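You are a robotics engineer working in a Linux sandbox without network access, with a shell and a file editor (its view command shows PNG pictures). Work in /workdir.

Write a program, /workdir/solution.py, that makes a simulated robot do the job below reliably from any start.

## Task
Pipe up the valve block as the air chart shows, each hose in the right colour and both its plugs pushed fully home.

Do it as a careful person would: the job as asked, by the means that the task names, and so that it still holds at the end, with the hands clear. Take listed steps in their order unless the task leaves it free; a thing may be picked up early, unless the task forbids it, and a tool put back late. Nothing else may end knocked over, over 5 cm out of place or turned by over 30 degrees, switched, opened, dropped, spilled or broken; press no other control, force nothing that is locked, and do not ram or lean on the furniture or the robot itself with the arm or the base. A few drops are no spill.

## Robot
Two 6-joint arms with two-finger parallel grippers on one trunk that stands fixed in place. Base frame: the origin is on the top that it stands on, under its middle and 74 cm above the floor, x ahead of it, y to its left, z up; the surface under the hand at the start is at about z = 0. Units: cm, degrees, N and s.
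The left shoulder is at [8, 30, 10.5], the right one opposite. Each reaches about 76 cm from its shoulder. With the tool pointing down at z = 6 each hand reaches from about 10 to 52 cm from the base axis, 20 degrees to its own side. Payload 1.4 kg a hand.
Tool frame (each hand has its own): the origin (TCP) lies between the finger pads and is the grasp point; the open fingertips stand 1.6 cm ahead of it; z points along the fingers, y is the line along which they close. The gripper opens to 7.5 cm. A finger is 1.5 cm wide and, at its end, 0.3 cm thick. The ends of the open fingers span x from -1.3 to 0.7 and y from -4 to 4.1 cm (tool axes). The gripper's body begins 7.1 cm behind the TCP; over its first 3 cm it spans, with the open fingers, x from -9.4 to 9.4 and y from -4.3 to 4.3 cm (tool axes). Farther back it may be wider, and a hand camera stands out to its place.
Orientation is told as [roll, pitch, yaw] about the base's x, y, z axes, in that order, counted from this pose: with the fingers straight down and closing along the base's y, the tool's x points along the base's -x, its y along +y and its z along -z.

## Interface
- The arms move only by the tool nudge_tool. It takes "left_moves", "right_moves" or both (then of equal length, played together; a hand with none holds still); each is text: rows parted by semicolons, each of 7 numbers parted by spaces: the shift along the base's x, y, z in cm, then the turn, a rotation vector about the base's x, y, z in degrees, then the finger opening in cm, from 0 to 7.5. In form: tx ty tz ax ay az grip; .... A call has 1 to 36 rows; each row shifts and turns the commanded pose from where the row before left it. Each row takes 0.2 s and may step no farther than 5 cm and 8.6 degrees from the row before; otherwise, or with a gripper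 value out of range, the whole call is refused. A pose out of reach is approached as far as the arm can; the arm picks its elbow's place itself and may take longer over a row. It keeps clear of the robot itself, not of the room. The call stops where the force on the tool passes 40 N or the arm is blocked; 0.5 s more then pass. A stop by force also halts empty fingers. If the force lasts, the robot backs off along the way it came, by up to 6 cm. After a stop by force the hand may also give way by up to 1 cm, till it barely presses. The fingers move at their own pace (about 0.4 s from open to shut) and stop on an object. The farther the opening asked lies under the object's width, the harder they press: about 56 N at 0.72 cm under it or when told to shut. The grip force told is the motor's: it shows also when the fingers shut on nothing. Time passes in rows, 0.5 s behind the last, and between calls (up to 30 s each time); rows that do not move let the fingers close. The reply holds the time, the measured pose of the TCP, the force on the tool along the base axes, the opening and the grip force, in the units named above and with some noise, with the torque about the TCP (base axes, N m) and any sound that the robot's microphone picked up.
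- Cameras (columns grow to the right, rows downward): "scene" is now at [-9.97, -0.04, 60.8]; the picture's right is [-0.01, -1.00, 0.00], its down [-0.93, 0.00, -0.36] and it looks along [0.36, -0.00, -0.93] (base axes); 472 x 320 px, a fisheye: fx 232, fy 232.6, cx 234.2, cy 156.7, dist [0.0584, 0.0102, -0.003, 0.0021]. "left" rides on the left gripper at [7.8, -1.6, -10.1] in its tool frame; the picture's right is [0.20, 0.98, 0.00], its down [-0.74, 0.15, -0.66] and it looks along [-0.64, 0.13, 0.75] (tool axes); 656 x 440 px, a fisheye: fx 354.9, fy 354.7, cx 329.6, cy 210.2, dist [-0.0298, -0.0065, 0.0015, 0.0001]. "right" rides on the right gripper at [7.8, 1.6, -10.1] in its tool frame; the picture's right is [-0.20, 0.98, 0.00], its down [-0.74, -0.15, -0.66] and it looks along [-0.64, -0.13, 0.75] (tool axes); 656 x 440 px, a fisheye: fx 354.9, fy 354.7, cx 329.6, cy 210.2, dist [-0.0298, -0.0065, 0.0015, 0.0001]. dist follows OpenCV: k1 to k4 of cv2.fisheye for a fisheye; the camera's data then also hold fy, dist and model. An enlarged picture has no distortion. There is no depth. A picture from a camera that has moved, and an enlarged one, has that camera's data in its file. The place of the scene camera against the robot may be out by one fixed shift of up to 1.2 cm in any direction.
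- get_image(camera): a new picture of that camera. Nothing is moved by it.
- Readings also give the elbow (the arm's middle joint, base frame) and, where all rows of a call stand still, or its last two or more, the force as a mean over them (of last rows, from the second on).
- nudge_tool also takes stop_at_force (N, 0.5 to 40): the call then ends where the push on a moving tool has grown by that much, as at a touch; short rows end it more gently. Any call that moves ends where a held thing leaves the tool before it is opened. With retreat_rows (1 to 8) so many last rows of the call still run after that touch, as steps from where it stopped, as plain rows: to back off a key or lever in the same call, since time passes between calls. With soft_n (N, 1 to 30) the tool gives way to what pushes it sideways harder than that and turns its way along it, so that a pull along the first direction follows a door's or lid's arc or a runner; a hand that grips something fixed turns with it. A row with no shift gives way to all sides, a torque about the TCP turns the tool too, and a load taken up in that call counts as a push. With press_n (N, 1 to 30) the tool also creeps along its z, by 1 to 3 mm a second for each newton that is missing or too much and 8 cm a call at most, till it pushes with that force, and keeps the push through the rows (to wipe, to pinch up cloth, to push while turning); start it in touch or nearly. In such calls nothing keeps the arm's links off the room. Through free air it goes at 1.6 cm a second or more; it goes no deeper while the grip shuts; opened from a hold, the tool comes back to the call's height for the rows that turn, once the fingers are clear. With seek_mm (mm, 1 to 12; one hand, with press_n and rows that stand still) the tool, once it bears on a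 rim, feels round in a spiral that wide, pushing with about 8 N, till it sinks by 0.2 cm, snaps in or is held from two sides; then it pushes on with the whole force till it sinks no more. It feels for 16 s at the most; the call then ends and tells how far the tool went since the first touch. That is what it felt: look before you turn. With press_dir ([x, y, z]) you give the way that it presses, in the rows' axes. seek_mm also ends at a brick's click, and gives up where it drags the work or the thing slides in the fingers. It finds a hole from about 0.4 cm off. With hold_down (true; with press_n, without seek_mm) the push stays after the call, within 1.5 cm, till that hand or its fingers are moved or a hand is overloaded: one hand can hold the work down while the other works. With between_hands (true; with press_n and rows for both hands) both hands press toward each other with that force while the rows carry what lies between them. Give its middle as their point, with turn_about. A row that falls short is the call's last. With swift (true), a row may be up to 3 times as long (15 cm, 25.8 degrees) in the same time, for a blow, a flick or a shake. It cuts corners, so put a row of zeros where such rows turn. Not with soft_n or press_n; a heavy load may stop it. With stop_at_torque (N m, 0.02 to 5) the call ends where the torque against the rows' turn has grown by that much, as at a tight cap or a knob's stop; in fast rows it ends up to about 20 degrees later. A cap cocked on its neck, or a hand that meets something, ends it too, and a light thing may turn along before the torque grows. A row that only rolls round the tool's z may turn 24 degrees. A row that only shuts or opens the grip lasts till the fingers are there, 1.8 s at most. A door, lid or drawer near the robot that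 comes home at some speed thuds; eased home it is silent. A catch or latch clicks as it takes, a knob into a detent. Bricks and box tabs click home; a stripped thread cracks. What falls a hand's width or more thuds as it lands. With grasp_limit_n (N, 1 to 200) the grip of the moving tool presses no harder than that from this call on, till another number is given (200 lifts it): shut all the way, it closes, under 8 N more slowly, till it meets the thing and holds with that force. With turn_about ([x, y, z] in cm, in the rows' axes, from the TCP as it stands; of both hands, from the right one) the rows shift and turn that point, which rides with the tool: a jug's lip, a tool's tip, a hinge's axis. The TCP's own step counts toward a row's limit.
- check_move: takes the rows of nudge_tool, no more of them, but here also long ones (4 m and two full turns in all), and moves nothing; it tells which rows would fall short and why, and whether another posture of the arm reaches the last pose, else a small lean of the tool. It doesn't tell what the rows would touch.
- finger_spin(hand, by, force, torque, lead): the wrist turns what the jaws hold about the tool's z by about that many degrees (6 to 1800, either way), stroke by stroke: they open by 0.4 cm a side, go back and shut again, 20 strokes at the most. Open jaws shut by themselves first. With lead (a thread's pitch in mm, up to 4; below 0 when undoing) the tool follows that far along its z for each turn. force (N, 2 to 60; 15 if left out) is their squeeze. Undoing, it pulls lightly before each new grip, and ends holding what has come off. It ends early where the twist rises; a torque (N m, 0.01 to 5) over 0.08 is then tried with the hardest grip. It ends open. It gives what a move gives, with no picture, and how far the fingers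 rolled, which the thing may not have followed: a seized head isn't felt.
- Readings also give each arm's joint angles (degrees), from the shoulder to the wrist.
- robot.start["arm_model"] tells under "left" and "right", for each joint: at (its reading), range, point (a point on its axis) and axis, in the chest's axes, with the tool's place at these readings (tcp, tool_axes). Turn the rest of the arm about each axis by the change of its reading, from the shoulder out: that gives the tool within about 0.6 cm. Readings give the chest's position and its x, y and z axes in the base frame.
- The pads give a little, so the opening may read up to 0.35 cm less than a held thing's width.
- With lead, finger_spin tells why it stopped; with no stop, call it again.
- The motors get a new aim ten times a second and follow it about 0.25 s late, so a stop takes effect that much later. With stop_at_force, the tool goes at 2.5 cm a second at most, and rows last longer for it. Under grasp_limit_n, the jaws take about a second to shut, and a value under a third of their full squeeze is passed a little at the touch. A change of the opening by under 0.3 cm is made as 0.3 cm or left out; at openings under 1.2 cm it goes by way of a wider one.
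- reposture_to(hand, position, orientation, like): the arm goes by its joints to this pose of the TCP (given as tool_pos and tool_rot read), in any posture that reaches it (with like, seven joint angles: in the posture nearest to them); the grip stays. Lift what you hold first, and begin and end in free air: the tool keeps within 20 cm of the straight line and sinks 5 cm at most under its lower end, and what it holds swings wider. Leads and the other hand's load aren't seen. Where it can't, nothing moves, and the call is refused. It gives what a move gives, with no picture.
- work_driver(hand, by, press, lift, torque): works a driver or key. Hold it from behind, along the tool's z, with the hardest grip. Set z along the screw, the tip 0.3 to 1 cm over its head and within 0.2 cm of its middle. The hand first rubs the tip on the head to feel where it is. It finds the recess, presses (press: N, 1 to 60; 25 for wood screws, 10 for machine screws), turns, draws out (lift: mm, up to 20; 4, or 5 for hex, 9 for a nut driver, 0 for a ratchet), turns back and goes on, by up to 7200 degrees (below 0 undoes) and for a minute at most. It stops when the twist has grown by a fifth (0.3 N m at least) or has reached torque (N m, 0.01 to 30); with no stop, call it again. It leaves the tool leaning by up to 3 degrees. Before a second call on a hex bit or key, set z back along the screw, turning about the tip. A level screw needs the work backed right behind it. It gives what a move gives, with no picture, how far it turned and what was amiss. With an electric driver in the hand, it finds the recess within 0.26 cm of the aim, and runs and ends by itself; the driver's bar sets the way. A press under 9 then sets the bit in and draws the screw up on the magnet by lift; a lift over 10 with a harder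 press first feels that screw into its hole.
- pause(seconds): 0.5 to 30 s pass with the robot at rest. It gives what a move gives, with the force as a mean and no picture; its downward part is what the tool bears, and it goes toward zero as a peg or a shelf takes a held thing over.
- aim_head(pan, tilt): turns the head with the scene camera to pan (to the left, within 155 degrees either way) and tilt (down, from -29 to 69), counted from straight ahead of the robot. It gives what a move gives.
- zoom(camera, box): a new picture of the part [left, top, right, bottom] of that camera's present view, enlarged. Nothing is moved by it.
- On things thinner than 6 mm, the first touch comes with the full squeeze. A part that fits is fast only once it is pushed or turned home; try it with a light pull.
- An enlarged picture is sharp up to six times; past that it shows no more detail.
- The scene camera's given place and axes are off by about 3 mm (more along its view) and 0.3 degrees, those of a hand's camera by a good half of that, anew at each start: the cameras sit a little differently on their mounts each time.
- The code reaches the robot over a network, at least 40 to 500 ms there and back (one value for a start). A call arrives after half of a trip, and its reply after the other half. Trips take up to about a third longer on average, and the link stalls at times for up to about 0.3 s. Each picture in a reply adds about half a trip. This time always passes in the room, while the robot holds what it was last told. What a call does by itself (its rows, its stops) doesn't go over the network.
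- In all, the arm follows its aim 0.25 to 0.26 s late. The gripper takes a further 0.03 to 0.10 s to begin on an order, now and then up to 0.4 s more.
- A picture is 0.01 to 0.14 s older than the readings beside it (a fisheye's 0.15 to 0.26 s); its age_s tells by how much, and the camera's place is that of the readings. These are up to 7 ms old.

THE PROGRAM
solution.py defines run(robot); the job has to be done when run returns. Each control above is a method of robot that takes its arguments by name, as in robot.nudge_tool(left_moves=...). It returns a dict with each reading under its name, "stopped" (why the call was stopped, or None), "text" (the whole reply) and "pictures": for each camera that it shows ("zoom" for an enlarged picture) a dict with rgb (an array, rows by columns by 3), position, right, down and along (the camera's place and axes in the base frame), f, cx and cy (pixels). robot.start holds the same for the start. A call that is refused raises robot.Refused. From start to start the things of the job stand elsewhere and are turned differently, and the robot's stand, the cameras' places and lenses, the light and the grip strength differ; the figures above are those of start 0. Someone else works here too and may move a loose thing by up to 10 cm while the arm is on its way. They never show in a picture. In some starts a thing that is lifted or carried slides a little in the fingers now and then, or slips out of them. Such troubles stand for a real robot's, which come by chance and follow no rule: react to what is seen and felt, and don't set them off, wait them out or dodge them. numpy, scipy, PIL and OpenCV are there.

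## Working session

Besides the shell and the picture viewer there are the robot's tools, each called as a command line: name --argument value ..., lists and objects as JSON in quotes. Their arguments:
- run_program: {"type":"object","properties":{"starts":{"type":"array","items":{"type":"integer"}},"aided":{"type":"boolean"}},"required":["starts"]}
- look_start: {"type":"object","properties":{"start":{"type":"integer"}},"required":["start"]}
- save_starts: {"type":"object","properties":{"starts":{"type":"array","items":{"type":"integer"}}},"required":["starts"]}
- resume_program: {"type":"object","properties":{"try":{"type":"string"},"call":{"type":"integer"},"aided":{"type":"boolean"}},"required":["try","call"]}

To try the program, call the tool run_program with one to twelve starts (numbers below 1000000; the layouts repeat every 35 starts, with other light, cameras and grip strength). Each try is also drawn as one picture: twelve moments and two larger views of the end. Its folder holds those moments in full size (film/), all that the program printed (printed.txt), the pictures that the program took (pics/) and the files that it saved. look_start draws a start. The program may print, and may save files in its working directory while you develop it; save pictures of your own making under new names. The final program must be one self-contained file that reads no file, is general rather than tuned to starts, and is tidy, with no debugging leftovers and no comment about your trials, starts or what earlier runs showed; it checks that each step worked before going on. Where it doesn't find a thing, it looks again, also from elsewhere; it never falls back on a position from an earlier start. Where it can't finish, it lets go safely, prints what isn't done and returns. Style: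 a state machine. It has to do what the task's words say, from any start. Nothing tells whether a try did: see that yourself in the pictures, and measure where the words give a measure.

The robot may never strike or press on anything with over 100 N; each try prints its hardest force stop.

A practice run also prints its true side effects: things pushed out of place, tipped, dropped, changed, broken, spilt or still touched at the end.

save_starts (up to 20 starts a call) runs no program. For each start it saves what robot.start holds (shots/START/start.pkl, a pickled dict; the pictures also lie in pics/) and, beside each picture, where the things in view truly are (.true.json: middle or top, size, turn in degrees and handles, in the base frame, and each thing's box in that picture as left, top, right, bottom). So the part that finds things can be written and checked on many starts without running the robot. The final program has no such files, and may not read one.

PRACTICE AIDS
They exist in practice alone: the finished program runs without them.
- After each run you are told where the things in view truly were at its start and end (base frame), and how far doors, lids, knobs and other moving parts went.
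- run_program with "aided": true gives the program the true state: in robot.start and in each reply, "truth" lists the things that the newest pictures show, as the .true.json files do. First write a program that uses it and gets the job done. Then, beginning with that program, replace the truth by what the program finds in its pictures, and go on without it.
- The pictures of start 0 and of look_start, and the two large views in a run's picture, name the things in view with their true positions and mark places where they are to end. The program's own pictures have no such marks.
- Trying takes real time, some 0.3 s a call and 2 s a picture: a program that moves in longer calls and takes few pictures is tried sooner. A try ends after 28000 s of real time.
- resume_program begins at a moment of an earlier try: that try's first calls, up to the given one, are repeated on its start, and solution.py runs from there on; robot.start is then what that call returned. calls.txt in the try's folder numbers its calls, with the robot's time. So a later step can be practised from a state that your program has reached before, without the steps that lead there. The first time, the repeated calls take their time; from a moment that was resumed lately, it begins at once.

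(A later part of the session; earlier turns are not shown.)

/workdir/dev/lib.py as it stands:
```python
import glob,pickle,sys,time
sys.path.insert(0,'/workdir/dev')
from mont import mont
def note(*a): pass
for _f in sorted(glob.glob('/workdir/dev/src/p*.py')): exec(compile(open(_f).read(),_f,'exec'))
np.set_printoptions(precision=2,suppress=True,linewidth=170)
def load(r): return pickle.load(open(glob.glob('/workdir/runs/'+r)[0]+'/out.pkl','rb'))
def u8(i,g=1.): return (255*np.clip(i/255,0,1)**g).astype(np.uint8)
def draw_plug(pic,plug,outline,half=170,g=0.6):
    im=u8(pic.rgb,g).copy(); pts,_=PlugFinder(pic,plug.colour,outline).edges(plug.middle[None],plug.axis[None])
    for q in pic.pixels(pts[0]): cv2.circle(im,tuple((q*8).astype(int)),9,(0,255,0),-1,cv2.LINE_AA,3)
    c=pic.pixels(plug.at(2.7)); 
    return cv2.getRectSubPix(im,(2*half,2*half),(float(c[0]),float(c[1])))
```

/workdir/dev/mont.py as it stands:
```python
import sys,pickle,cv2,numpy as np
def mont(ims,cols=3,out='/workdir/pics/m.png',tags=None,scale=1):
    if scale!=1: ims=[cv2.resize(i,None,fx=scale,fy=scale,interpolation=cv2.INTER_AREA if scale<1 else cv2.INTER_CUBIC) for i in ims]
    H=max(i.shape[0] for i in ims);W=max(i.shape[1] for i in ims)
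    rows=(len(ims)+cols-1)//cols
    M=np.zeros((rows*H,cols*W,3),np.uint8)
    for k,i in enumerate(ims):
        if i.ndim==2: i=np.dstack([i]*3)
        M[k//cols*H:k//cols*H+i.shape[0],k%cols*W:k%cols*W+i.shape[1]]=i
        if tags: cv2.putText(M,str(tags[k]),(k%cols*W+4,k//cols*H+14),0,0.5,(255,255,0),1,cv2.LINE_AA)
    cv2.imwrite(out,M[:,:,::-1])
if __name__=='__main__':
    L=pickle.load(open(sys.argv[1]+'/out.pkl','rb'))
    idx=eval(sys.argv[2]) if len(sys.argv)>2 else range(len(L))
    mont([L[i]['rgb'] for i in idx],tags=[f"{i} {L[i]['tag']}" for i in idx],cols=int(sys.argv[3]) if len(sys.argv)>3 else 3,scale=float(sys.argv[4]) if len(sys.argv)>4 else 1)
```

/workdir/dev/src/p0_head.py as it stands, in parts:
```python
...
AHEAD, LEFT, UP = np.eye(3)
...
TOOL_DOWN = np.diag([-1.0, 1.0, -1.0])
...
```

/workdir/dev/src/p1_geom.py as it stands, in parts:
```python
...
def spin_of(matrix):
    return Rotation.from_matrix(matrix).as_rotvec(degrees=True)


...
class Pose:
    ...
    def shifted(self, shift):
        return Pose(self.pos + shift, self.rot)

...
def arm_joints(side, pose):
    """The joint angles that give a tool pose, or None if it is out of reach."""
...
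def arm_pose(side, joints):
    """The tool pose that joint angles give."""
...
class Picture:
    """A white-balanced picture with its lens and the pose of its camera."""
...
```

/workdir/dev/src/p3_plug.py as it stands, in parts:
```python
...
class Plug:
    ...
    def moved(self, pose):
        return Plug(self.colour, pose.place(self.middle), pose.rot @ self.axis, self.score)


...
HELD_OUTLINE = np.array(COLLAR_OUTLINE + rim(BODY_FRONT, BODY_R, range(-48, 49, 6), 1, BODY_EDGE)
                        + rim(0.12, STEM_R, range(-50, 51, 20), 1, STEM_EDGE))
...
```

```bash
cd /workdir; sed -n '3,200p' runs/010_start0/log.txt | cut -c1-330
```

```text
[11 10s p7] [36.69  5.39  4.8 ]
[12 10s p8] PLUG blue hose plug left [30.4  9.3  0.7] -92.60 port 2
[13 21s p8]    . left n 36 [32.45, 19.66, 12.98] [0.7, -26.4, -53.1] F [-1.4, 0.3, -0.1] w 2.78  
[14 24s p8]    . left n 8 [30.16, 11.23, 5.35] [-0.3, -29.6, -91.3] F [-0.3, 0.7, 1.0] w 2.78  
[16 24s p10] hover [30.29  9.2   0.8 ] -92.77 0.01 0.62
[17 26s p10]    . left n 2 [30.38, 10.61, 3.8] [0.2, -30.0, -93.0] F [-0.1, 0.9, 0.4] w 2.78  
[18 26s p11] hover [30.3   9.1   0.77] -92.92 0.01 0.59
[19 28s p11]    . left n 4 [30.5, 10.49, 1.71] [0.1, -30.1, -93.0] F [0.6, 0.2, 0.6] w 2.78  
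[20 28s p12] down [ 0.12 -0.1   0.98] 0.64
[21 30s p12]    . left n 2 [30.06, 10.48, 1.68] [-1.2, -30.2, -92.5] F [-1.94, 1.6, 4.08] w 1.25  
[22 32s p12]    . left n 5 [30.6, 10.01, 8.45] [0.2, -30.9, -93.5] F [0.3, 0.7, -1.8] w 1.25  
[23 32s p13] held [0.14 0.05 1.01] [-2.5   0.22  2.63] [-1.57  1.51 -2.71] 0.54
[24 36s p13]    . left n 16 [29.32, 13.37, 5.99] [0.3, -28.9, -0.9] F [-0.3, -0.1, 1.4] w 1.25  
[25 36s p14] held [ 0.03 -0.02  1.01] [-2.61  0.11  2.62] [-1.14  1.24 -1.98] 0.58
[26 36s p15]    tip [-4.88  0.27  0.85] ang [ 0.   -0.18  2.76] tool [ 0.48 31.41  0.33]
[27 40s p15]    . left n 8 [32.22, 13.51, 5.08] [0.5, -29.6, -2.5] F [-1.77, 1.22, -0.42] w 1.25  
[28 40s p16]    tip [-2.05  0.3  -0.06] ang [ 0.   -0.86  1.17] tool [-1.1  32.07  0.72]
[29 42s p16]    . left n 4 [33.14, 13.22, 5.17] [-0.6, -28.7, -3.0] F [-1.52, 0.95, -0.46] w 1.25  
[30 42s p17]    tip [-1.11 -0.07 -0.  ] ang [-0.    0.11  0.1 ] tool [-2.18 31.14 -0.1 ]
[31 44s p17]    . left n 3 [33.51, 13.3, 5.24] [-0.6, -28.6, -3.1] F [-1.68, 0.85, -0.54] w 1.25  
[32 44s p18]    tip [-0.75  0.02  0.06] ang [-0.    0.24  0.01] tool [-2.28 31.01 -0.07]
[33 46s p18]    . left n 3 [33.8, 13.3, 5.09] [-0.5, -28.8, -3.2] F [-1.66, 1.25, -0.74] w 1.25  
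[34 46s p19]    tip [-0.47  0.   -0.07] ang [ 0.    0.06 -0.07] tool [-2.35 31.18  0.01]
[36 48s p20]    . left n 5 [34.17, 13.36, 5.09] [-0.6, -28.8, -3.1] F [-2.02, 1.03, -0.42] w 1.25  
[37 50s p20]    . left n 5 [34.52, 13.42, 5.07] [-0.3, -28.6, -3.4] F [-3.5, 1.88, 0.52] w 1.25  
[38 50s p21]    tip [ 0.25  0.14 -0.13] ang [ 0.    0.24 -0.13] tool [-2.42 30.99  0.26]
[39 53s p21]    . left n 5 [34.61, 13.46, 5.07] [-0.1, -27.9, -3.6] F [-6.53, 1.84, 4.96] w 1.25  
[40 54s p21]    . left n 5 [34.65, 13.5, 5.09] [-0.2, -27.3, -3.8] F [-8.59, 1.85, 8.01] w 1.25  
[41 54s p22]    tip [ 0.32  0.16 -0.15] ang [ 0.    1.57 -0.62] tool [-2.91 29.66  0.32]
[42 57s p22]    . left n 5 [34.7, 13.54, 5.15] [-0.1, -26.4, -4.0] F [-10.41, 1.52, 10.35] w 1.25  
[43 58s p22]    . left n 5 [34.75, 13.56, 5.08] [-0.2, -25.5, -4.2] F [-11.71, 1.52, 12.71] w 1.25  
[44 58s p23]    tip [ 0.35  0.16 -0.27] ang [ 0.    3.45 -1.09] tool [-3.41 27.77  0.38]
[45 61s p23]    . left n 5 [34.87, 13.56, 5.0] [-0.3, -24.8, -4.3] F [-12.66, 1.43, 13.15] w 1.25  
[46 62s p23]    . left n 5 [34.96, 13.57, 4.89] [-0.4, -23.9, -4.5] F [-13.47, 1.38, 13.66] w 1.25  
[47 62s p24]    tip [ 0.48  0.17 -0.56] ang [ 0.    5.13 -1.54] tool [-3.86 26.1   0.26]
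[48 62s p25]    tip [ 0.47  0.17 -0.56] ang [ 0.    5.14 -1.54] tool [-3.86 26.09  0.26]
[49 62s p26] held [ 0.08 -0.03  0.91] [-2.8   0.07  2.06] [-0.91 -8.11 -1.58] 0.62
[50 62s p27]    tip [0.39 0.14 0.02] ang [ 0.   -4.21 -2.05] tool [-3.86 26.09  0.26]
[51 67s p27]    . left n 6 [34.83, 13.49, 4.85] [-0.2, -25.8, -4.8] F [-2.8, 0.1, 3.6] w 1.25 {'stop_at_force': 10} 
[52 67s p28]    tip [0.4  0.13 0.02] ang [ 0.   -6.07 -2.12] tool [-3.9  27.95  0.48]
[53 67s p29] held [ 0.09 -0.02  0.88] [-2.8   0.06  2.02] [-0.81 -8.47 -1.41] 0.61
[54 70s p29]    . left n 2 [34.78, 13.51, 4.84] [-0.1, -25.7, -4.9] F [0.14, -0.48, 0.58] w 2.44  ["left hand out of reach, approached as far as the arm can: row 1 (row 1: the arm can't take that pose from this posture; short by 0.0 cm and 4.0 degrees)"]
[56 72s p30]    . left n 8 [32.13, 12.82, 13.03] [-0.6, -25.7, -5.3] F [0.1, 0.6, -1.1] w 2.44  
[58 81s p31]    . left n 36 [-18.71, 59.13, 19.39] [0.5, -30.4, 130.5] F [1.8, -1.8, -1.7] w 2.44  
[59 82s p31]    . left n 2 [-21.79, 57.83, 19.25] [0.3, -30.5, 135.3] F [1.5, -1.4, -1.6] w 2.44  
[60 82s p32] TRUE [(array([35.7, 13.3,  3.8]), array([ 0.91, -0.18,  0.37]))]
[61 82s p33] PLUG white hose plug left [27.7 28.8  0.7] 79.22 port 4
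[62 90s p33]    . left n 36 [29.47, 27.5, 12.65] [-2.2, -19.7, 33.2] F [-0.3, 0.8, 0.0] w 2.83  
[63 94s p33]    . left n 15 [27.39, 27.29, 5.14] [0.9, -28.9, 78.7] F [-0.4, 0.5, -0.2] w 2.83  
[65 94s p35] hover [27.49 28.82  0.62] 79.32 -0.04 0.61
[66 96s p35]    . left n 2 [27.2, 27.44, 3.56] [0.0, -30.0, 79.3] F [-0.7, 0.1, 2.0] w 2.83  
[67 96s p36] hover [27.58 28.84  0.6 ] 79.41 -0.04 0.58
[68 98s p36]    . left n 4 [27.39, 27.48, 1.56] [-0.3, -30.0, 79.7] F [0.1, -0.7, 1.3] w 2.83  
[69 98s p37] down [-0.19  0.06  1.22] 0.60
[70 100s p37]    . left n 2 [27.36, 27.45, 1.55] [-0.2, -30.1, 79.6] F [-0.44, 0.21, 1.16] w 1.25  
[71 102s p37]    . left n 5 [27.57, 27.43, 8.3] [-0.8, -30.0, 79.9] F [-0.1, -0.7, -2.1] w 1.25  
[72 102s p38] held [ 0.04 -0.18  0.91] [-2.58 -0.16  2.56] [-0.22  2.24 -0.38] 0.49
[73 106s p38]    . left n 14 [29.68, 6.01, 5.99] [0.6, -31.0, 0.7] F [0.0, 0.6, 0.6] w 1.25  
[74 106s p39] held [-0.06 -0.12  1.02] [-2.69 -0.09  2.67] [-0.3   2.21 -0.51] 0.53
[75 106s p40]    tip [-4.41  0.77  0.94] ang [ 0.   -1.44  2.9 ] tool [ 2.31 33.66  0.17]
[76 110s p40]    . left n 7 [32.01, 5.43, 4.99] [0.5, -29.2, -2.4] F [-1.76, 1.64, -0.46] w 1.25  
[77 110s p41]    tip [-2.24 -0.13 -0.24] ang [ 0.    0.46 -0.57] tool [-1.16 31.75  0.4 ]
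[78 112s p41]    . left n 4 [32.94, 5.59, 5.22] [0.1, -29.5, -1.7] F [-2.03, 1.4, -0.56] w 1.25  
[79 112s p42]    tip [-1.31  0.06  0.03] ang [ 0.    0.19 -0.09] tool [-0.68 32.02  0.09]
[80 114s p42]    . left n 4 [33.53, 5.45, 5.19] [0.1, -29.5, -1.7] F [-1.44, 1.63, -0.58] w 1.25  
[81 114s p43]    tip [-0.74 -0.07  0.02] ang [ 0.    0.19 -0.07] tool [-0.67 32.02  0.1 ]
[82 116s p43]    . left n 3 [33.82, 5.44, 5.19] [0.0, -29.6, -1.4] F [-1.68, 1.52, -0.44] w 1.25  
[83 116s p44]    tip [-0.46 -0.08  0.03] ang [-0.    0.14  0.13] tool [-0.46 32.07 -0.01]
[85 120s p45]    . left n 15 [35.51, 5.73, 5.69] [-0.8, -18.0, -3.7] F [-14.68, 0.87, 7.06] w 1.25 {'press_n': 25, 'press_dir': [1, 0, 0], 'soft_n': 3} 
[86 120s p46]    tip [ 0.62 -0.05 -0.35] ang [ 0.   12.37 -2.95] tool [-3.56 19.85 -0.2 ]
[87 120s p47] held [-0.09  0.02  1.15] [-2.79  0.2   2.66] [-1.68 -0.67 -2.91] 0.54
[88 120s p48]    tip [ 0.73  0.24 -0.31] ang [ 0.    9.54 -0.21] tool [-3.58 19.79 -0.2 ]
[89 124s p48]    . left n 6 [35.38, 5.68, 5.66] [-1.0, -19.6, -3.9] F [-9.6, -2.1, 5.2] w 1.22 {'stop_at_force': 10} 
[90 124s p49]    tip [ 0.74  0.22 -0.31] ang [ 0.    7.99 -0.39] tool [-3.73 21.35 -0.39]
[91 124s p50] held [-0.13  0.05  1.2 ] [-2.84  0.24  2.68] [-1.76 -1.35 -3.05] 0.55
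[92 126s p50]    . left n 2 [36.05, 5.51, 5.75] [-1.0, -21.4, -3.3] F [-10.77, -1.5, 1.4] w 2.42  
[94 129s p51]    . left n 7 [35.79, 5.07, 14.51] [-0.9, -30.6, -2.0] F [-0.2, -1.3, -0.3] w 2.42  
```

```bash
cd /workdir; for s in 2 1 6; do echo == $s; grep -E "PLUG|press_n|TRUE|held" -A1 runs/010_start$s/log.txt | grep -vE "^--| \. .* w [0-9.]+ *$" | cut -c1-400; done | head -90; tail -32 runs/010_start2/log.txt | cut -c1-400 | head -24
```

```text
== 2
[12 10s p8] PLUG blue hose plug left [30.3  3.1  0.7] -92.60 port 2
[23 33s p13] held [0.27 0.24 0.96] [-2.47  0.27  2.42] [-0.3  -1.92 -0.51] 0.49
[25 38s p14] held [0.11 0.18 1.13] [-2.56  0.37  2.71] [-1.78  0.65 -3.09] 0.57
[26 38s p15]    tip [-3.44  0.83 -0.1 ] ang [-0.    1.52  4.39] tool [ 0.78 29.01  1.74]
[49 63s p26] held [0.14 0.22 1.11] [-2.62  0.41  2.51] [-1.77 -3.12 -3.07] 0.59
[50 63s p27]    tip [ 0.15  0.23 -0.37] ang [ 0.    1.9  -1.89] tool [-5.45 24.97  0.08]
[53 67s p29] held [0.15 0.21 1.11] [-2.62  0.41  2.5 ] [-1.86 -3.35 -3.22] 0.58
[60 82s p32] TRUE []
[61 82s p33] PLUG orange hose plug right [ 24.  -43.2   0.7] -82.23 port 7
[72 101s p38] held [ 0.9  -0.11  1.2 ] [-1.18 -0.1   3.5 ] [-0.08 17.91 -0.13] 0.51
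[74 105s p39] held [ 0.8  -0.05  1.15] [-1.43 -0.04  3.31] [-0.11 14.06 -0.18] 0.52
[75 105s p40]    tip [-3.51 -0.59  0.3 ] ang [ 0.   16.19 -2.09] tool [-2.49 27.87  0.43]
[85 118s p45]    . right n 15 [35.48, -18.28, 6.43] [-4.1, -35.1, 6.3] F [-15.4, -0.33, 8.12] w 1.25 {'press_n': 25, 'press_dir': [1, 0, 0], 'soft_n': 3} 
[86 118s p46]    tip [ 0.99 -0.2  -0.43] ang [-0.   10.66  2.44] tool [ 2.58 33.41 -1.77]
[87 118s p47] held [ 0.93 -0.05  1.64] [-1.06  0.15  4.01] [-1.88 19.87 -3.26] 0.49
[88 118s p48]    tip [ 1.06 -0.03 -1.22] ang [-0.   16.62  5.77] tool [ 2.61 33.39 -1.76]
[91 122s p50] held [ 0.89 -0.06  1.67] [-1.09  0.17  4.04] [-2.19 19.96 -3.79] 0.49
[98 136s p53] TRUE []
== 1
[12 10s p8] PLUG orange hose plug right [ 29.1 -34.7   0.7] -79.22 port 7
[23 35s p13] held [0.32 0.23 1.62] [-1.47  0.43  4.14] [-1.98 24.65 -3.43] 0.55
[25 39s p14] held [0.17 0.46 1.75] [-1.5   0.91  4.33] [-4.29 26.99 -7.43] 0.59
[26 39s p15]    tip [-2.95  0.5   1.48] ang [-0.   22.92  7.68] tool [-0.7  34.14 -0.36]
[49 68s p26] held [0.19 0.25 2.15] [-1.63  0.4   4.65] [-1.42 23.85 -2.47] 0.53
[50 68s p27]    tip [ 1.87 -0.57 -0.94] ang [ 0.   -0.05 -3.85] tool [-6.62 54.   -1.74]
[53 72s p29] held [0.12 0.4  2.04] [-1.84  0.99  4.37] [-5.57 19.52 -9.66] 0.60
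[60 88s p32] TRUE []
[61 88s p33] PLUG blue hose plug left [11.6 -4.3  0.7] -100.78 port 2
[72 108s p38] held [-0.03 -0.08  1.11] [-2.68 -0.04  2.73] [-0.33  1.36 -0.57] 0.47
[74 113s p39] held [0.09 0.2  1.14] [-2.33  0.46  3.06] [-2.41  8.3  -4.18] 0.50
[75 113s p40]    tip [-3.23  0.15 -0.04] ang [-0.    9.13  2.25] tool [-2.47 29.22 -0.82]
[85 128s p45]    . left n 15 [34.92, 8.97, 4.76] [0.5, -25.3, -7.1] F [-13.86, 1.45, 5.54] w 1.19 {'press_n': 25, 'press_dir': [1, 0, 0], 'soft_n': 3} 
[86 128s p46]    tip [ 0.45  0.32 -1.52] ang [ 0.   13.08 -4.41] tool [-9.24 25.27 -0.76]
[87 128s p47] held [-0.08  0.25  1.19] [-2.97  0.47  2.27] [-2.06 -9.42 -3.56] 0.54
[88 128s p48]    tip [ 0.7   0.3  -0.54] ang [ 0.   -4.64 -5.1 ] tool [-9.28 25.26 -0.74]
[91 132s p50] held [-0.03  0.18  1.19] [-2.93  0.4   2.26] [-2.01 -9.9  -3.49] 0.55
== 6
[12 10s p8] PLUG blue hose plug left [28.7 47.4  0.6] 95.19 port 1
[23 29s p13] held [ 0.51 -0.08  0.72] [-2.21 -0.1   2.2 ] [ 0.21 -1.4   0.37] 0.52
[25 34s p14] held [ 0.35 -0.24  0.81] [-2.38 -0.22  2.29] [-0.2  -1.42 -0.34] 0.54
[26 34s p15]    tip [-4.05  1.21 -0.47] ang [-0.    1.6   1.92] tool [ 1.51 26.97  0.62]
[49 56s p26] held [ 0.41 -0.15  0.77] [-2.4  -0.06  2.07] [-0.83 -5.14 -1.43] 0.61
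[50 56s p27]    tip [ 0.34  0.14 -0.01] ang [-0.    1.27  0.1 ] tool [-1.55 23.58 -0.06]
[53 59s p29] held [ 0.43 -0.17  0.74] [-2.39 -0.07  2.03] [-0.85 -5.3  -1.47] 0.60
[59 71s p32] TRUE []
[60 71s p33] PLUG orange hose plug right [ 27.7 -43.8   0.7] -95.44 port 7
[71 89s p38] held [0.58 0.13 1.22] [-1.42  0.24  3.59] [-1.02 19.81 -1.77] 0.55
[73 93s p39] held [0.45 0.15 1.3 ] [-1.79  0.19  3.44] [-0.32 13.57 -0.55] 0.53
[74 93s p40]    tip [-3.97 -0.39  0.39] ang [-0.   12.8   1.82] tool [ 1.89 30.8  -3.01]
[84 106s p45]    . right n 15 [35.43, -18.75, 3.29] [0.0, -28.9, -2.1] F [-13.27, -0.37, 2.34] w 1.24 {'press_n': 25, 'press_dir': [1, 0, 0], 'soft_n': 3} 
[85 106s p46]    tip [ 0.75 -0.75 -3.6 ] ang [-0.   14.65  1.3 ] tool [ 1.27 28.94 -2.3 ]
[86 106s p47] held [0.4  0.13 1.04] [-2.27  0.11  2.62] [0.2  0.64 0.35] 0.63
[87 106s p48]    tip [ 0.76 -0.81 -2.68] ang [-0.    1.83  0.86] tool [ 1.34 28.8  -2.27]
[90 108s p50] held [0.4  0.11 0.99] [-2.27  0.1   2.57] [0.08 0.71 0.14] 0.63
[63 93s p33]    . right n 7 [23.54, -41.29, 5.44] [-0.1, -29.2, -81.6] F [-0.7, -0.3, 0.2] w 2.83  
[65 93s p35] hover [ 23.72 -43.25   1.09] -79.40 0.02 0.57
[66 95s p35]    . right n 2 [23.67, -41.83, 4.03] [0.2, -30.4, -80.6] F [-0.2, 0.7, 1.2] w 2.83  
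[67 95s p36] hover [ 23.69 -43.32   1.07] -79.64 0.02 0.54
[68 97s p36]    . right n 4 [23.25, -42.52, 2.16] [-0.4, -30.7, -79.6] F [-0.3, 0.6, 1.9] w 2.83  
[69 97s p37] down [0.7  0.27 0.93] 0.58
[70 99s p37]    . right n 2 [23.31, -42.51, 2.08] [-0.4, -30.7, -79.5] F [-0.06, 0.63, 2.72] w 1.25  
[71 101s p37]    . right n 5 [23.45, -42.58, 8.74] [0.2, -31.1, -79.7] F [0.3, 0.2, -0.9] w 1.25  
[72 101s p38] held [ 0.9  -0.11  1.2 ] [-1.18 -0.1   3.5 ] [-0.08 17.91 -0.13] 0.51
[73 105s p38]    . right n 14 [30.82, -18.15, 7.34] [-0.7, -29.1, 0.2] F [-0.1, -0.2, 0.7] w 1.25  
[74 105s p39] held [ 0.8  -0.05  1.15] [-1.43 -0.04  3.31] [-0.11 14.06 -0.18] 0.52
[75 105s p40]    tip [-3.51 -0.59  0.3 ] ang [ 0.   16.19 -2.09] tool [-2.49 27.87  0.43]
[76 108s p40]    . right n 5 [31.56, -17.23, 5.98] [-1.2, -44.6, 3.3] F [0.93, 0.85, 0.11] w 1.25  
[77 108s p41]    tip [-2.25  0.47 -0.31] ang [-0.    0.72  1.02] tool [ 0.81 43.34  0.53]
[78 110s p41]    . right n 4 [32.45, -17.71, 6.13] [-2.1, -45.4, 3.0] F [-1.18, -0.58, -0.74] w 1.25  
[79 110s p42]    tip [-1.4   0.12 -0.12] ang [ 0.   -0.13  0.4 ] tool [ 0.19 44.19  0.01]
[80 112s p42]    . right n 4 [33.17, -17.98, 6.28] [-2.9, -45.7, 3.0] F [-1.2, -1.05, -0.81] w 1.25  
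[81 112s p43]    tip [-0.67 -0.25  0.05] ang [ 0.   -0.47 -0.25] tool [-0.46 44.54 -0.58]
[82 114s p43]    . right n 3 [33.71, -17.69, 6.37] [-2.9, -45.5, 3.0] F [-1.56, -0.64, -0.92] w 1.25  
[83 114s p44]    tip [-0.16  0.05  0.14] ang [ 0.   -0.29 -0.15] tool [-0.37 44.36 -0.58]
[85 118s p45]    . right n 15 [35.48, -18.28, 6.43] [-4.1, -35.1, 6.3] F [-15.4, -0.33, 8.12] w 1.25 {'press_n': 25, 'press_dir': [1, 0, 0], 'soft_n': 3} 
[86 118s p46]    tip [ 0.99 -0.2  -0.43] ang [-0.   10.66  2.44] tool [ 2.58 33.41 -1.77]
[87 118s p47] held [ 0.93 -0.05  1.64] [-1.06  0.15  4.01] [-1.88 19.87 -3.26] 0.49
[88 118s p48]    tip [ 1.06 -0.03 -1.22] ang [-0.   16.62  5.77] tool [ 2.61 33.39 -1.76]
```

```bash
cd /workdir; python3 dev/mont.py runs/010_start0 "[20,26,30,45,47,50]" 3 0.8; python3 - <<'E'
import pickle
L=pickle.load(open('/workdir/runs/010_start0/out.pkl','rb'))
for i in range(19,29): r=L[i]['read']; print(i,r['left_tool_pos'],r['left_tool_rot'],r['left_joint angles'],r['left_contact_force'],r['left_moment'])
print(r.keys())
E
sed -n 34,50p runs/010_start0/calls.txt | cut -c1-200
```

```text
19 [33.8, 13.3, 5.09] [-0.5, -28.8, -3.2] [34.6, -0.4, 0.0, 123.7, 31.3, 104.0, 28.1] [-1.9, 0.5, -1.0] [0.04, -0.01, 0.02]
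20 [33.8, 13.3, 5.09] [-0.5, -28.8, -3.2] [34.6, -0.4, 0.0, 123.7, 31.3, 104.0, 28.1] [-1.9, 0.5, -1.0] [0.04, -0.01, 0.02]
21 [34.52, 13.42, 5.07] [-0.3, -28.6, -3.4] [33.6, 0.9, 0.0, 122.4, 31.4, 103.7, 27.1] [-3.4, 2.1, 1.1] [0.0, -0.05, 0.06]
22 [34.65, 13.5, 5.09] [-0.2, -27.3, -3.8] [33.0, 1.8, 0.0, 121.0, 32.9, 102.8, 26.4] [-8.9, 2.0, 8.1] [0.0, -0.29, 0.05]
23 [34.75, 13.56, 5.08] [-0.2, -25.5, -4.2] [32.3, 3.2, 0.0, 119.2, 34.7, 101.5, 25.7] [-11.7, 1.1, 12.8] [0.01, -0.36, 0.07]
24 [34.96, 13.57, 4.89] [-0.4, -23.9, -4.5] [31.5, 4.7, 0.0, 117.8, 35.9, 100.2, 25.0] [-12.9, 0.8, 13.0] [0.02, -0.36, 0.03]
25 [34.96, 13.57, 4.89] [-0.4, -23.9, -4.5] [31.5, 4.7, 0.0, 117.8, 35.9, 100.2, 25.0] [-12.9, 0.8, 13.0] [0.02, -0.36, 0.03]
26 [34.96, 13.57, 4.89] [-0.4, -23.9, -4.5] [31.5, 4.7, 0.0, 117.8, 35.9, 100.2, 25.0] [-12.9, 0.8, 13.0] [0.02, -0.36, 0.03]
27 [34.96, 13.57, 4.89] [-0.4, -23.9, -4.5] [31.5, 4.7, 0.0, 117.8, 35.9, 100.2, 25.0] [-12.9, 0.8, 13.0] [0.02, -0.36, 0.03]
28 [34.83, 13.49, 4.85] [-0.2, -25.8, -4.8] [32.3, 3.3, 0.0, 119.7, 33.6, 101.4, 25.1] [-2.8, 0.1, 3.6] [-0.01, 0.01, -0.02]
dict_keys(['stopped', 'time_s', 'left_tool_pos', 'left_tool_rot', 'left_contact_force', 'left_moment', 'left_grip_width', 'left_grasp_force', 'left_joint angles', 'left_elbow', 'right_tool_pos', 'right_tool_rot', 'right_contact_force', 'right_moment', 'right_grip_width', 'right_grasp_force', 'right_joint angles', 'right_elbow', "left joints allow a turn about the tool's z of", 'chest position', 'chest axes', 'head pan, tilt'])
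34 46.0 s get_image
35 46.7 s zoom
36 48.5 s nudge_tool
37 50.3 s nudge_tool
38 50.5 s get_image
39 52.6 s nudge_tool
40 54.4 s nudge_tool
41 54.6 s get_image
42 56.7 s nudge_tool
43 58.5 s nudge_tool
44 58.7 s get_image
45 60.8 s nudge_tool
46 62.5 s nudge_tool
47 62.8 s get_image
48 63.3 s get_image
49 64.0 s zoom
50 64.5 s get_image
```

View /workdir/pics/m.png

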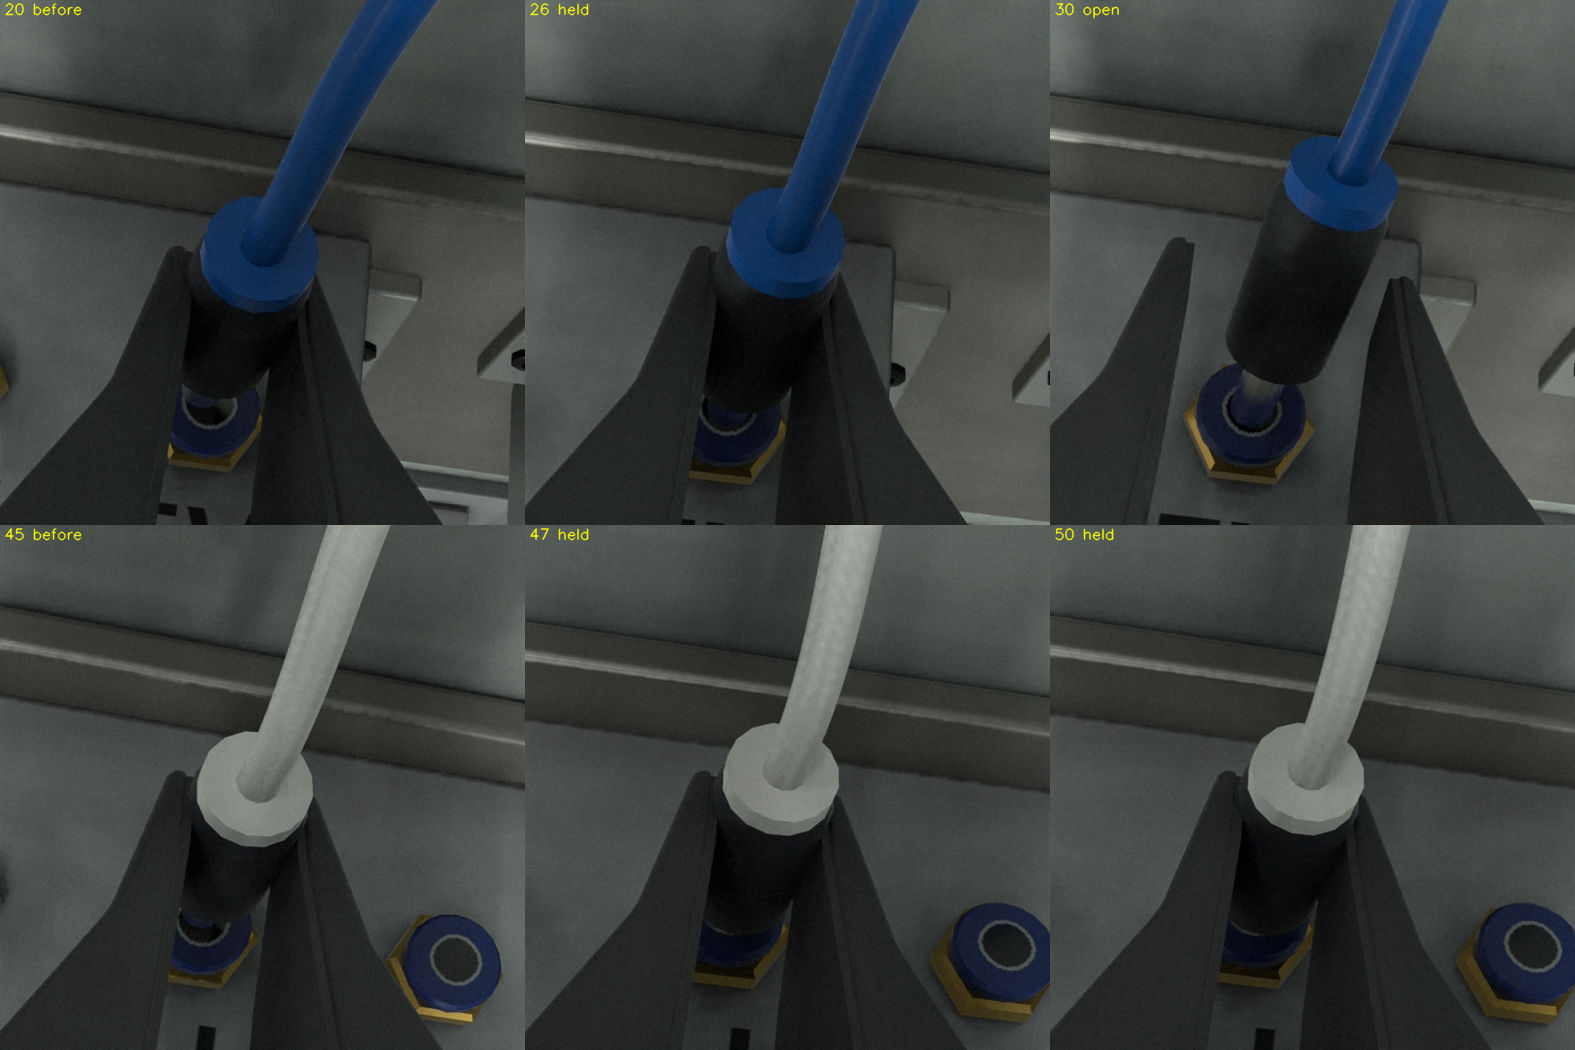

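```bash
cd /workdir/dev; cat >> lib.py <<'E'
def tool_of(p):
    h=p['cam']; rd=p['read']
    return Pose(np.array(rd[h+'_tool_pos']),Rotation.from_euler('xyz',rd[h+'_tool_rot'],degrees=True).as_matrix()@TOOL_DOWN)
E
cat > t10.py <<'E'
from lib import *
ims=[];tags=[]
for s,ii in ((1,(13,14,38,39)),(2,(13,14,38,39)),(6,(13,14,38,39))):
    L=load(f'010_start{s}')
    for i in ii:
        p=L[i]; pic=Picture(p,Picture(L[9]).gains); h=Plug(*p['held']).moved(tool_of(p))
        ims.append(draw_plug(pic,h,HELD_OUTLINE,220,0.55)); tags.append(f'{s} {i}')
mont(ims,4,tags=tags)
E
python3 t10.py
```

```text
(no output)
```

View /workdir/pics/m.png

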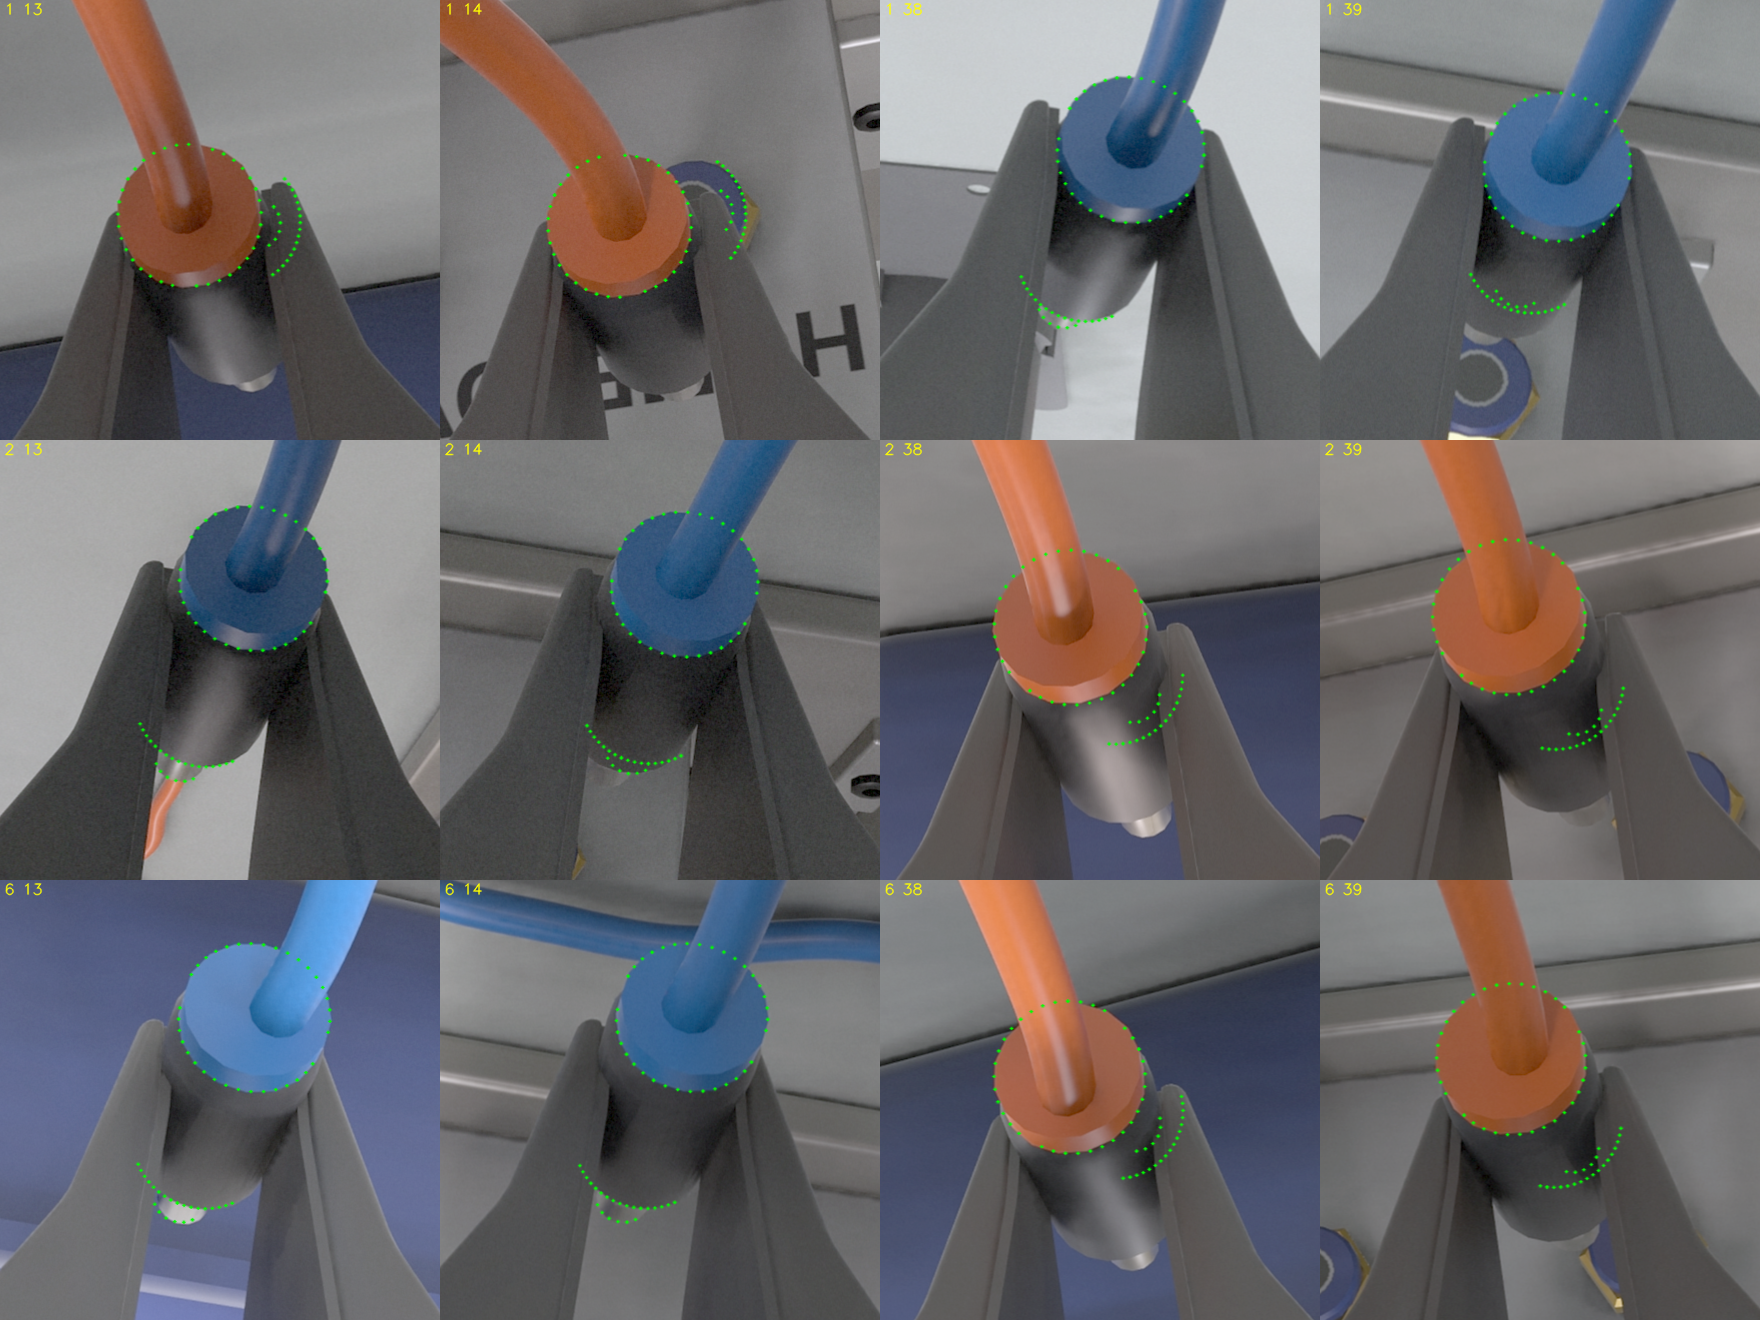

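```bash
cd /workdir/dev; cat > t11.py <<'E'
from lib import *
def jac(side,q):
    P=arm_pose(side,q); J=[]
    for j in range(6):
        Q=arm_pose(side,q+np.eye(6)[j]*0.01); J.append(np.r_[(Q.pos-P.pos)/100,np.radians(spin_of(Q.rot@P.rot.T))]/np.radians(0.01))
    return np.array(J).T
for s in (0,1,2,6):
    L=load(f'010_start{s}'); side=L[20]['cam']; P0=tool_of(L[20])
    def tau(p):
        r=p['read']; q=arm_joints(side,tool_of(p)); return jac(side,q).T@-np.r_[r.get(side+'_mean force',r[side+'_contact_force']),r[side+'_moment']]
    t0=tau(L[20]); print(s,side,'t0',t0)
    for i,dx in ((21,.8),(22,1.6),(23,2.4),(24,3.2)):
        dq=arm_joints(side,P0.shifted(AHEAD*dx))-arm_joints(side,tool_of(L[i])); t=tau(L[i])-t0
        print('  ',dq,t,t/np.radians(dq))
E
python3 t11.py; grep -E "\. (left|right) n 5 " ../runs/010_start[126]/log.txt | awk -F: '{print $2}' | cut -c1-150 | head -36
```

```text
0 left t0 [ 0.09 -0.35 -0.9  -0.55 -0.06  0.05]
   [ 0.09  0.08 -0.07 -0.23  0.04  0.2 ] [-0.07  0.34 -0.16 -0.3   0.03 -0.03] [-46.11 235.73 132.54  75.27  44.68  -8.64]
   [-0.12  0.5  -0.08 -1.83  0.6   0.09] [-0.93  2.63  0.94 -0.63  0.23 -0.03] [ 433.6   303.54 -647.66   19.81   21.91  -20.4 ]
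   [-0.21  0.59  0.24 -3.85  1.49  0.05] [-1.51  4.02  1.55 -0.96  0.45 -0.07] [418.02 392.79 363.44  14.34  17.24 -92.34]
   [-0.22  0.47  0.26 -5.1   2.42  0.06] [-1.87  4.24  1.27 -1.35  0.64 -0.05] [480.91 516.5  281.53  15.19  15.29 -48.93]
1 right t0 [ 0.09 -0.27 -0.56 -0.3  -0.01  0.04]
   [-0.28  0.16 -0.1  -0.34 -0.2  -0.15] [ 0.01  0.01 -0.18 -0.11 -0.07  0.02] [-2.71  2.59 99.42 19.02 19.31 -8.92]
   [-0.13 -0.06 -0.   -0.23 -0.03 -0.12] [-0.01 -0.08 -0.29 -0.18 -0.02  0.04] [    4.07    76.52 21463.69    44.57    35.57   -19.82]
   [-0.41  0.   -0.03 -1.98  0.39 -0.01] [-1.56  1.61 -0.79 -0.92  0.11 -0.02] [  216.74 43056.    1365.86    26.55    16.41   127.83]
   [-0.45  0.38 -0.02 -3.66  1.17  0.14] [-2.64  2.66 -0.69 -1.18  0.31 -0.01] [ 332.95  405.29 1624.82   18.41   15.41   -4.78]
2 left t0 [ 0.01 -0.02 -0.41 -0.32  0.    0.02]
   [-0.14  0.15 -0.23 -0.11  0.27 -0.19] [-0.22 -0.29 -0.86 -0.55  0.1   0.06] [  86.39 -110.53  215.52  291.48   20.43  -17.83]
   [-0.36  0.3  -0.32 -1.61  0.91 -0.12] [-0.85  0.6  -0.58 -0.78  0.31  0.05] [134.89 115.39 105.2   27.81  19.66 -24.28]
   [-0.48  0.68 -0.36 -3.18  1.66 -0.22] [-1.84  2.97  0.65 -1.06  0.55 -0.01] [ 219.11  252.1  -104.07   19.1    18.95    2.1 ]
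   [-0.51  0.64 -0.19 -4.85  2.87 -0.18] [-2.62  4.03  0.92 -1.38  0.86 -0.03] [ 297.16  363.11 -284.07   16.31   17.15   10.59]
6 left t0 [ 0.05 -0.17 -0.37 -0.23 -0.01 -0.02]
   [ 0.03  0.15 -0.27 -0.13  0.18  0.06] [-0.14  0.01 -0.53 -0.39  0.09 -0.  ] [-233.91    3.15  111.97  165.49   30.33   -4.43]
   [-0.19  0.49 -0.14 -1.92  0.46 -0.07] [-0.54  1.65  0.15 -0.81  0.12  0.05] [162.98 194.02 -61.62  24.28  14.26 -37.75]
   [-0.19  0.59  0.08 -3.9   1.23  0.05] [-1.06  3.94  1.45 -1.16  0.22  0.05] [ 312.13  385.4  1042.16   16.97   10.05   56.19]
   [-0.37  0.6   0.27 -5.74  1.75 -0.11] [-1.19  4.43  1.7  -1.3   0.31  0.04] [186.73 425.64 365.21  12.96  10.01 -19.26]
[22 35s p12]    . right n 5 [29.42, -33.58, 7.85] [0.9, -30.3, -82.3] F [-0.9, -1.0, -0.8] w 1.22  
[36 53s p20]    . right n 5 [33.85, -18.61, 4.48] [-0.8, -53.0, -7.9] F [-1.29, -1.0, -0.26] w 1.22  
[37 55s p20]    . right n 5 [34.15, -18.66, 4.5] [-1.0, -53.0, -7.8] F [-1.5, -0.85, -0.48] w 1.22  
[39 57s p21]    . right n 5 [34.62, -18.64, 4.51] [-0.8, -53.0, -8.0] F [-1.36, -1.0, -0.43] w 1.22  
[40 59s p21]    . right n 5 [35.02, -18.65, 4.46] [-0.9, -52.9, -7.9] F [-1.55, -0.87, -0.65] w 1.22  
[42 62s p22]    . right n 5 [35.12, -18.68, 4.24] [-1.6, -52.3, -7.0] F [-6.49, -1.2, 0.83] w 1.22  
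[43 63s p22]    . right n 5 [35.24, -18.73, 4.05] [-2.5, -51.4, -6.0] F [-14.1, -0.14, 6.49] w 1.22  
[45 66s p23]    . right n 5 [35.32, -18.74, 3.95] [-2.8, -50.9, -5.5] F [-17.21, -0.04, 7.86] w 1.19  
[46 68s p23]    . right n 5 [35.53, -18.78, 3.81] [-3.2, -50.0, -4.8] F [-19.92, 1.24, 10.79] w 1.19  
[71 108s p37]    . left n 5 [12.36, -2.75, 8.45] [0.0, -30.7, -98.7] F [0.4, -0.5, -1.4] w 1.26  
[22 33s p12]    . left n 5 [30.7, 3.36, 8.89] [0.5, -30.6, -95.2] F [-0.5, -0.1, -1.4] w 1.25  
[27 41s p15]    . left n 5 [31.78, 7.4, 5.93] [-1.9, -31.5, -3.2] F [-0.12, 0.32, 0.45] w 1.25  
[36 49s p20]    . left n 5 [33.67, 7.5, 5.87] [-1.8, -31.3, -4.6] F [-0.41, -0.15, -0.1] w 1.25  
[37 51s p20]    . left n 5 [33.83, 7.53, 5.86] [-1.9, -30.8, -4.8] F [-3.26, 1.93, -0.5] w 1.25  
[39 53s p21]    . left n 5 [33.86, 7.56, 5.73] [-1.9, -30.1, -5.1] F [-4.22, 2.02, 0.49] w 1.25  
[40 55s p21]    . left n 5 [33.95, 7.71, 5.69] [-1.4, -29.3, -5.6] F [-6.02, 1.92, 2.28] w 1.25  
[42 57s p22]    . left n 5 [34.03, 7.82, 5.7] [-1.0, -28.5, -5.9] F [-9.33, 2.39, 6.56] w 1.25  
[43 59s p22]    . left n 5 [34.09, 7.87, 5.69] [-1.3, -27.9, -6.0] F [-10.65, 1.79, 9.57] w 1.25  
[45 61s p23]    . left n 5 [34.14, 7.91, 5.71] [-1.4, -26.9, -6.2] F [-13.34, 2.03, 12.21] w 1.25  
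[46 63s p23]    . left n 5 [34.2, 7.94, 5.55] [-1.4, -26.0, -6.5] F [-13.85, 1.55, 12.69] w 1.25  
[71 101s p37]    . right n 5 [23.45, -42.58, 8.74] [0.2, -31.1, -79.7] F [0.3, 0.2, -0.9] w 1.25  
[76 108s p40]    . right n 5 [31.56, -17.23, 5.98] [-1.2, -44.6, 3.3] F [0.93, 0.85, 0.11] w 1.25  
[22 29s p12]    . left n 5 [28.78, 47.36, 8.98] [-0.5, -30.5, 93.5] F [0.5, 0.0, -1.7] w 1.17  
[36 43s p20]    . left n 5 [34.33, 17.57, 6.35] [0.2, -31.4, -1.5] F [-1.83, 0.45, -0.9] w 1.17  
[37 45s p20]    . left n 5 [34.64, 17.55, 6.27] [0.1, -31.2, -1.6] F [-2.73, 0.73, -0.29] w 1.17  
[39 47s p21]    . left n 5 [34.76, 17.59, 6.28] [0.4, -30.5, -1.9] F [-4.85, 1.33, 2.58] w 1.17  
[40 49s p21]    . left n 5 [34.8, 17.63, 6.27] [0.4, -29.9, -2.0] F [-7.1, 1.23, 5.57] w 1.17  
[42 50s p22]    . left n 5 [34.83, 17.7, 6.25] [0.3, -29.0, -2.2] F [-9.83, 0.95, 10.73] w 1.17  
[43 52s p22]    . left n 5 [34.9, 17.72, 6.18] [0.5, -28.1, -2.5] F [-11.58, 1.29, 13.57] w 1.17  
[45 54s p23]    . left n 5 [34.97, 17.75, 6.1] [0.4, -27.2, -2.6] F [-12.13, 0.88, 14.41] w 1.17  
[46 56s p23]    . left n 5 [35.01, 17.74, 6.07] [0.6, -26.4, -2.8] F [-12.26, 1.12, 15.35] w 1.17  
[70 89s p37]    . right n 5 [28.8, -43.28, 9.05] [1.5, -30.5, -103.1] F [1.4, -0.4, -0.2] w 1.24  
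```

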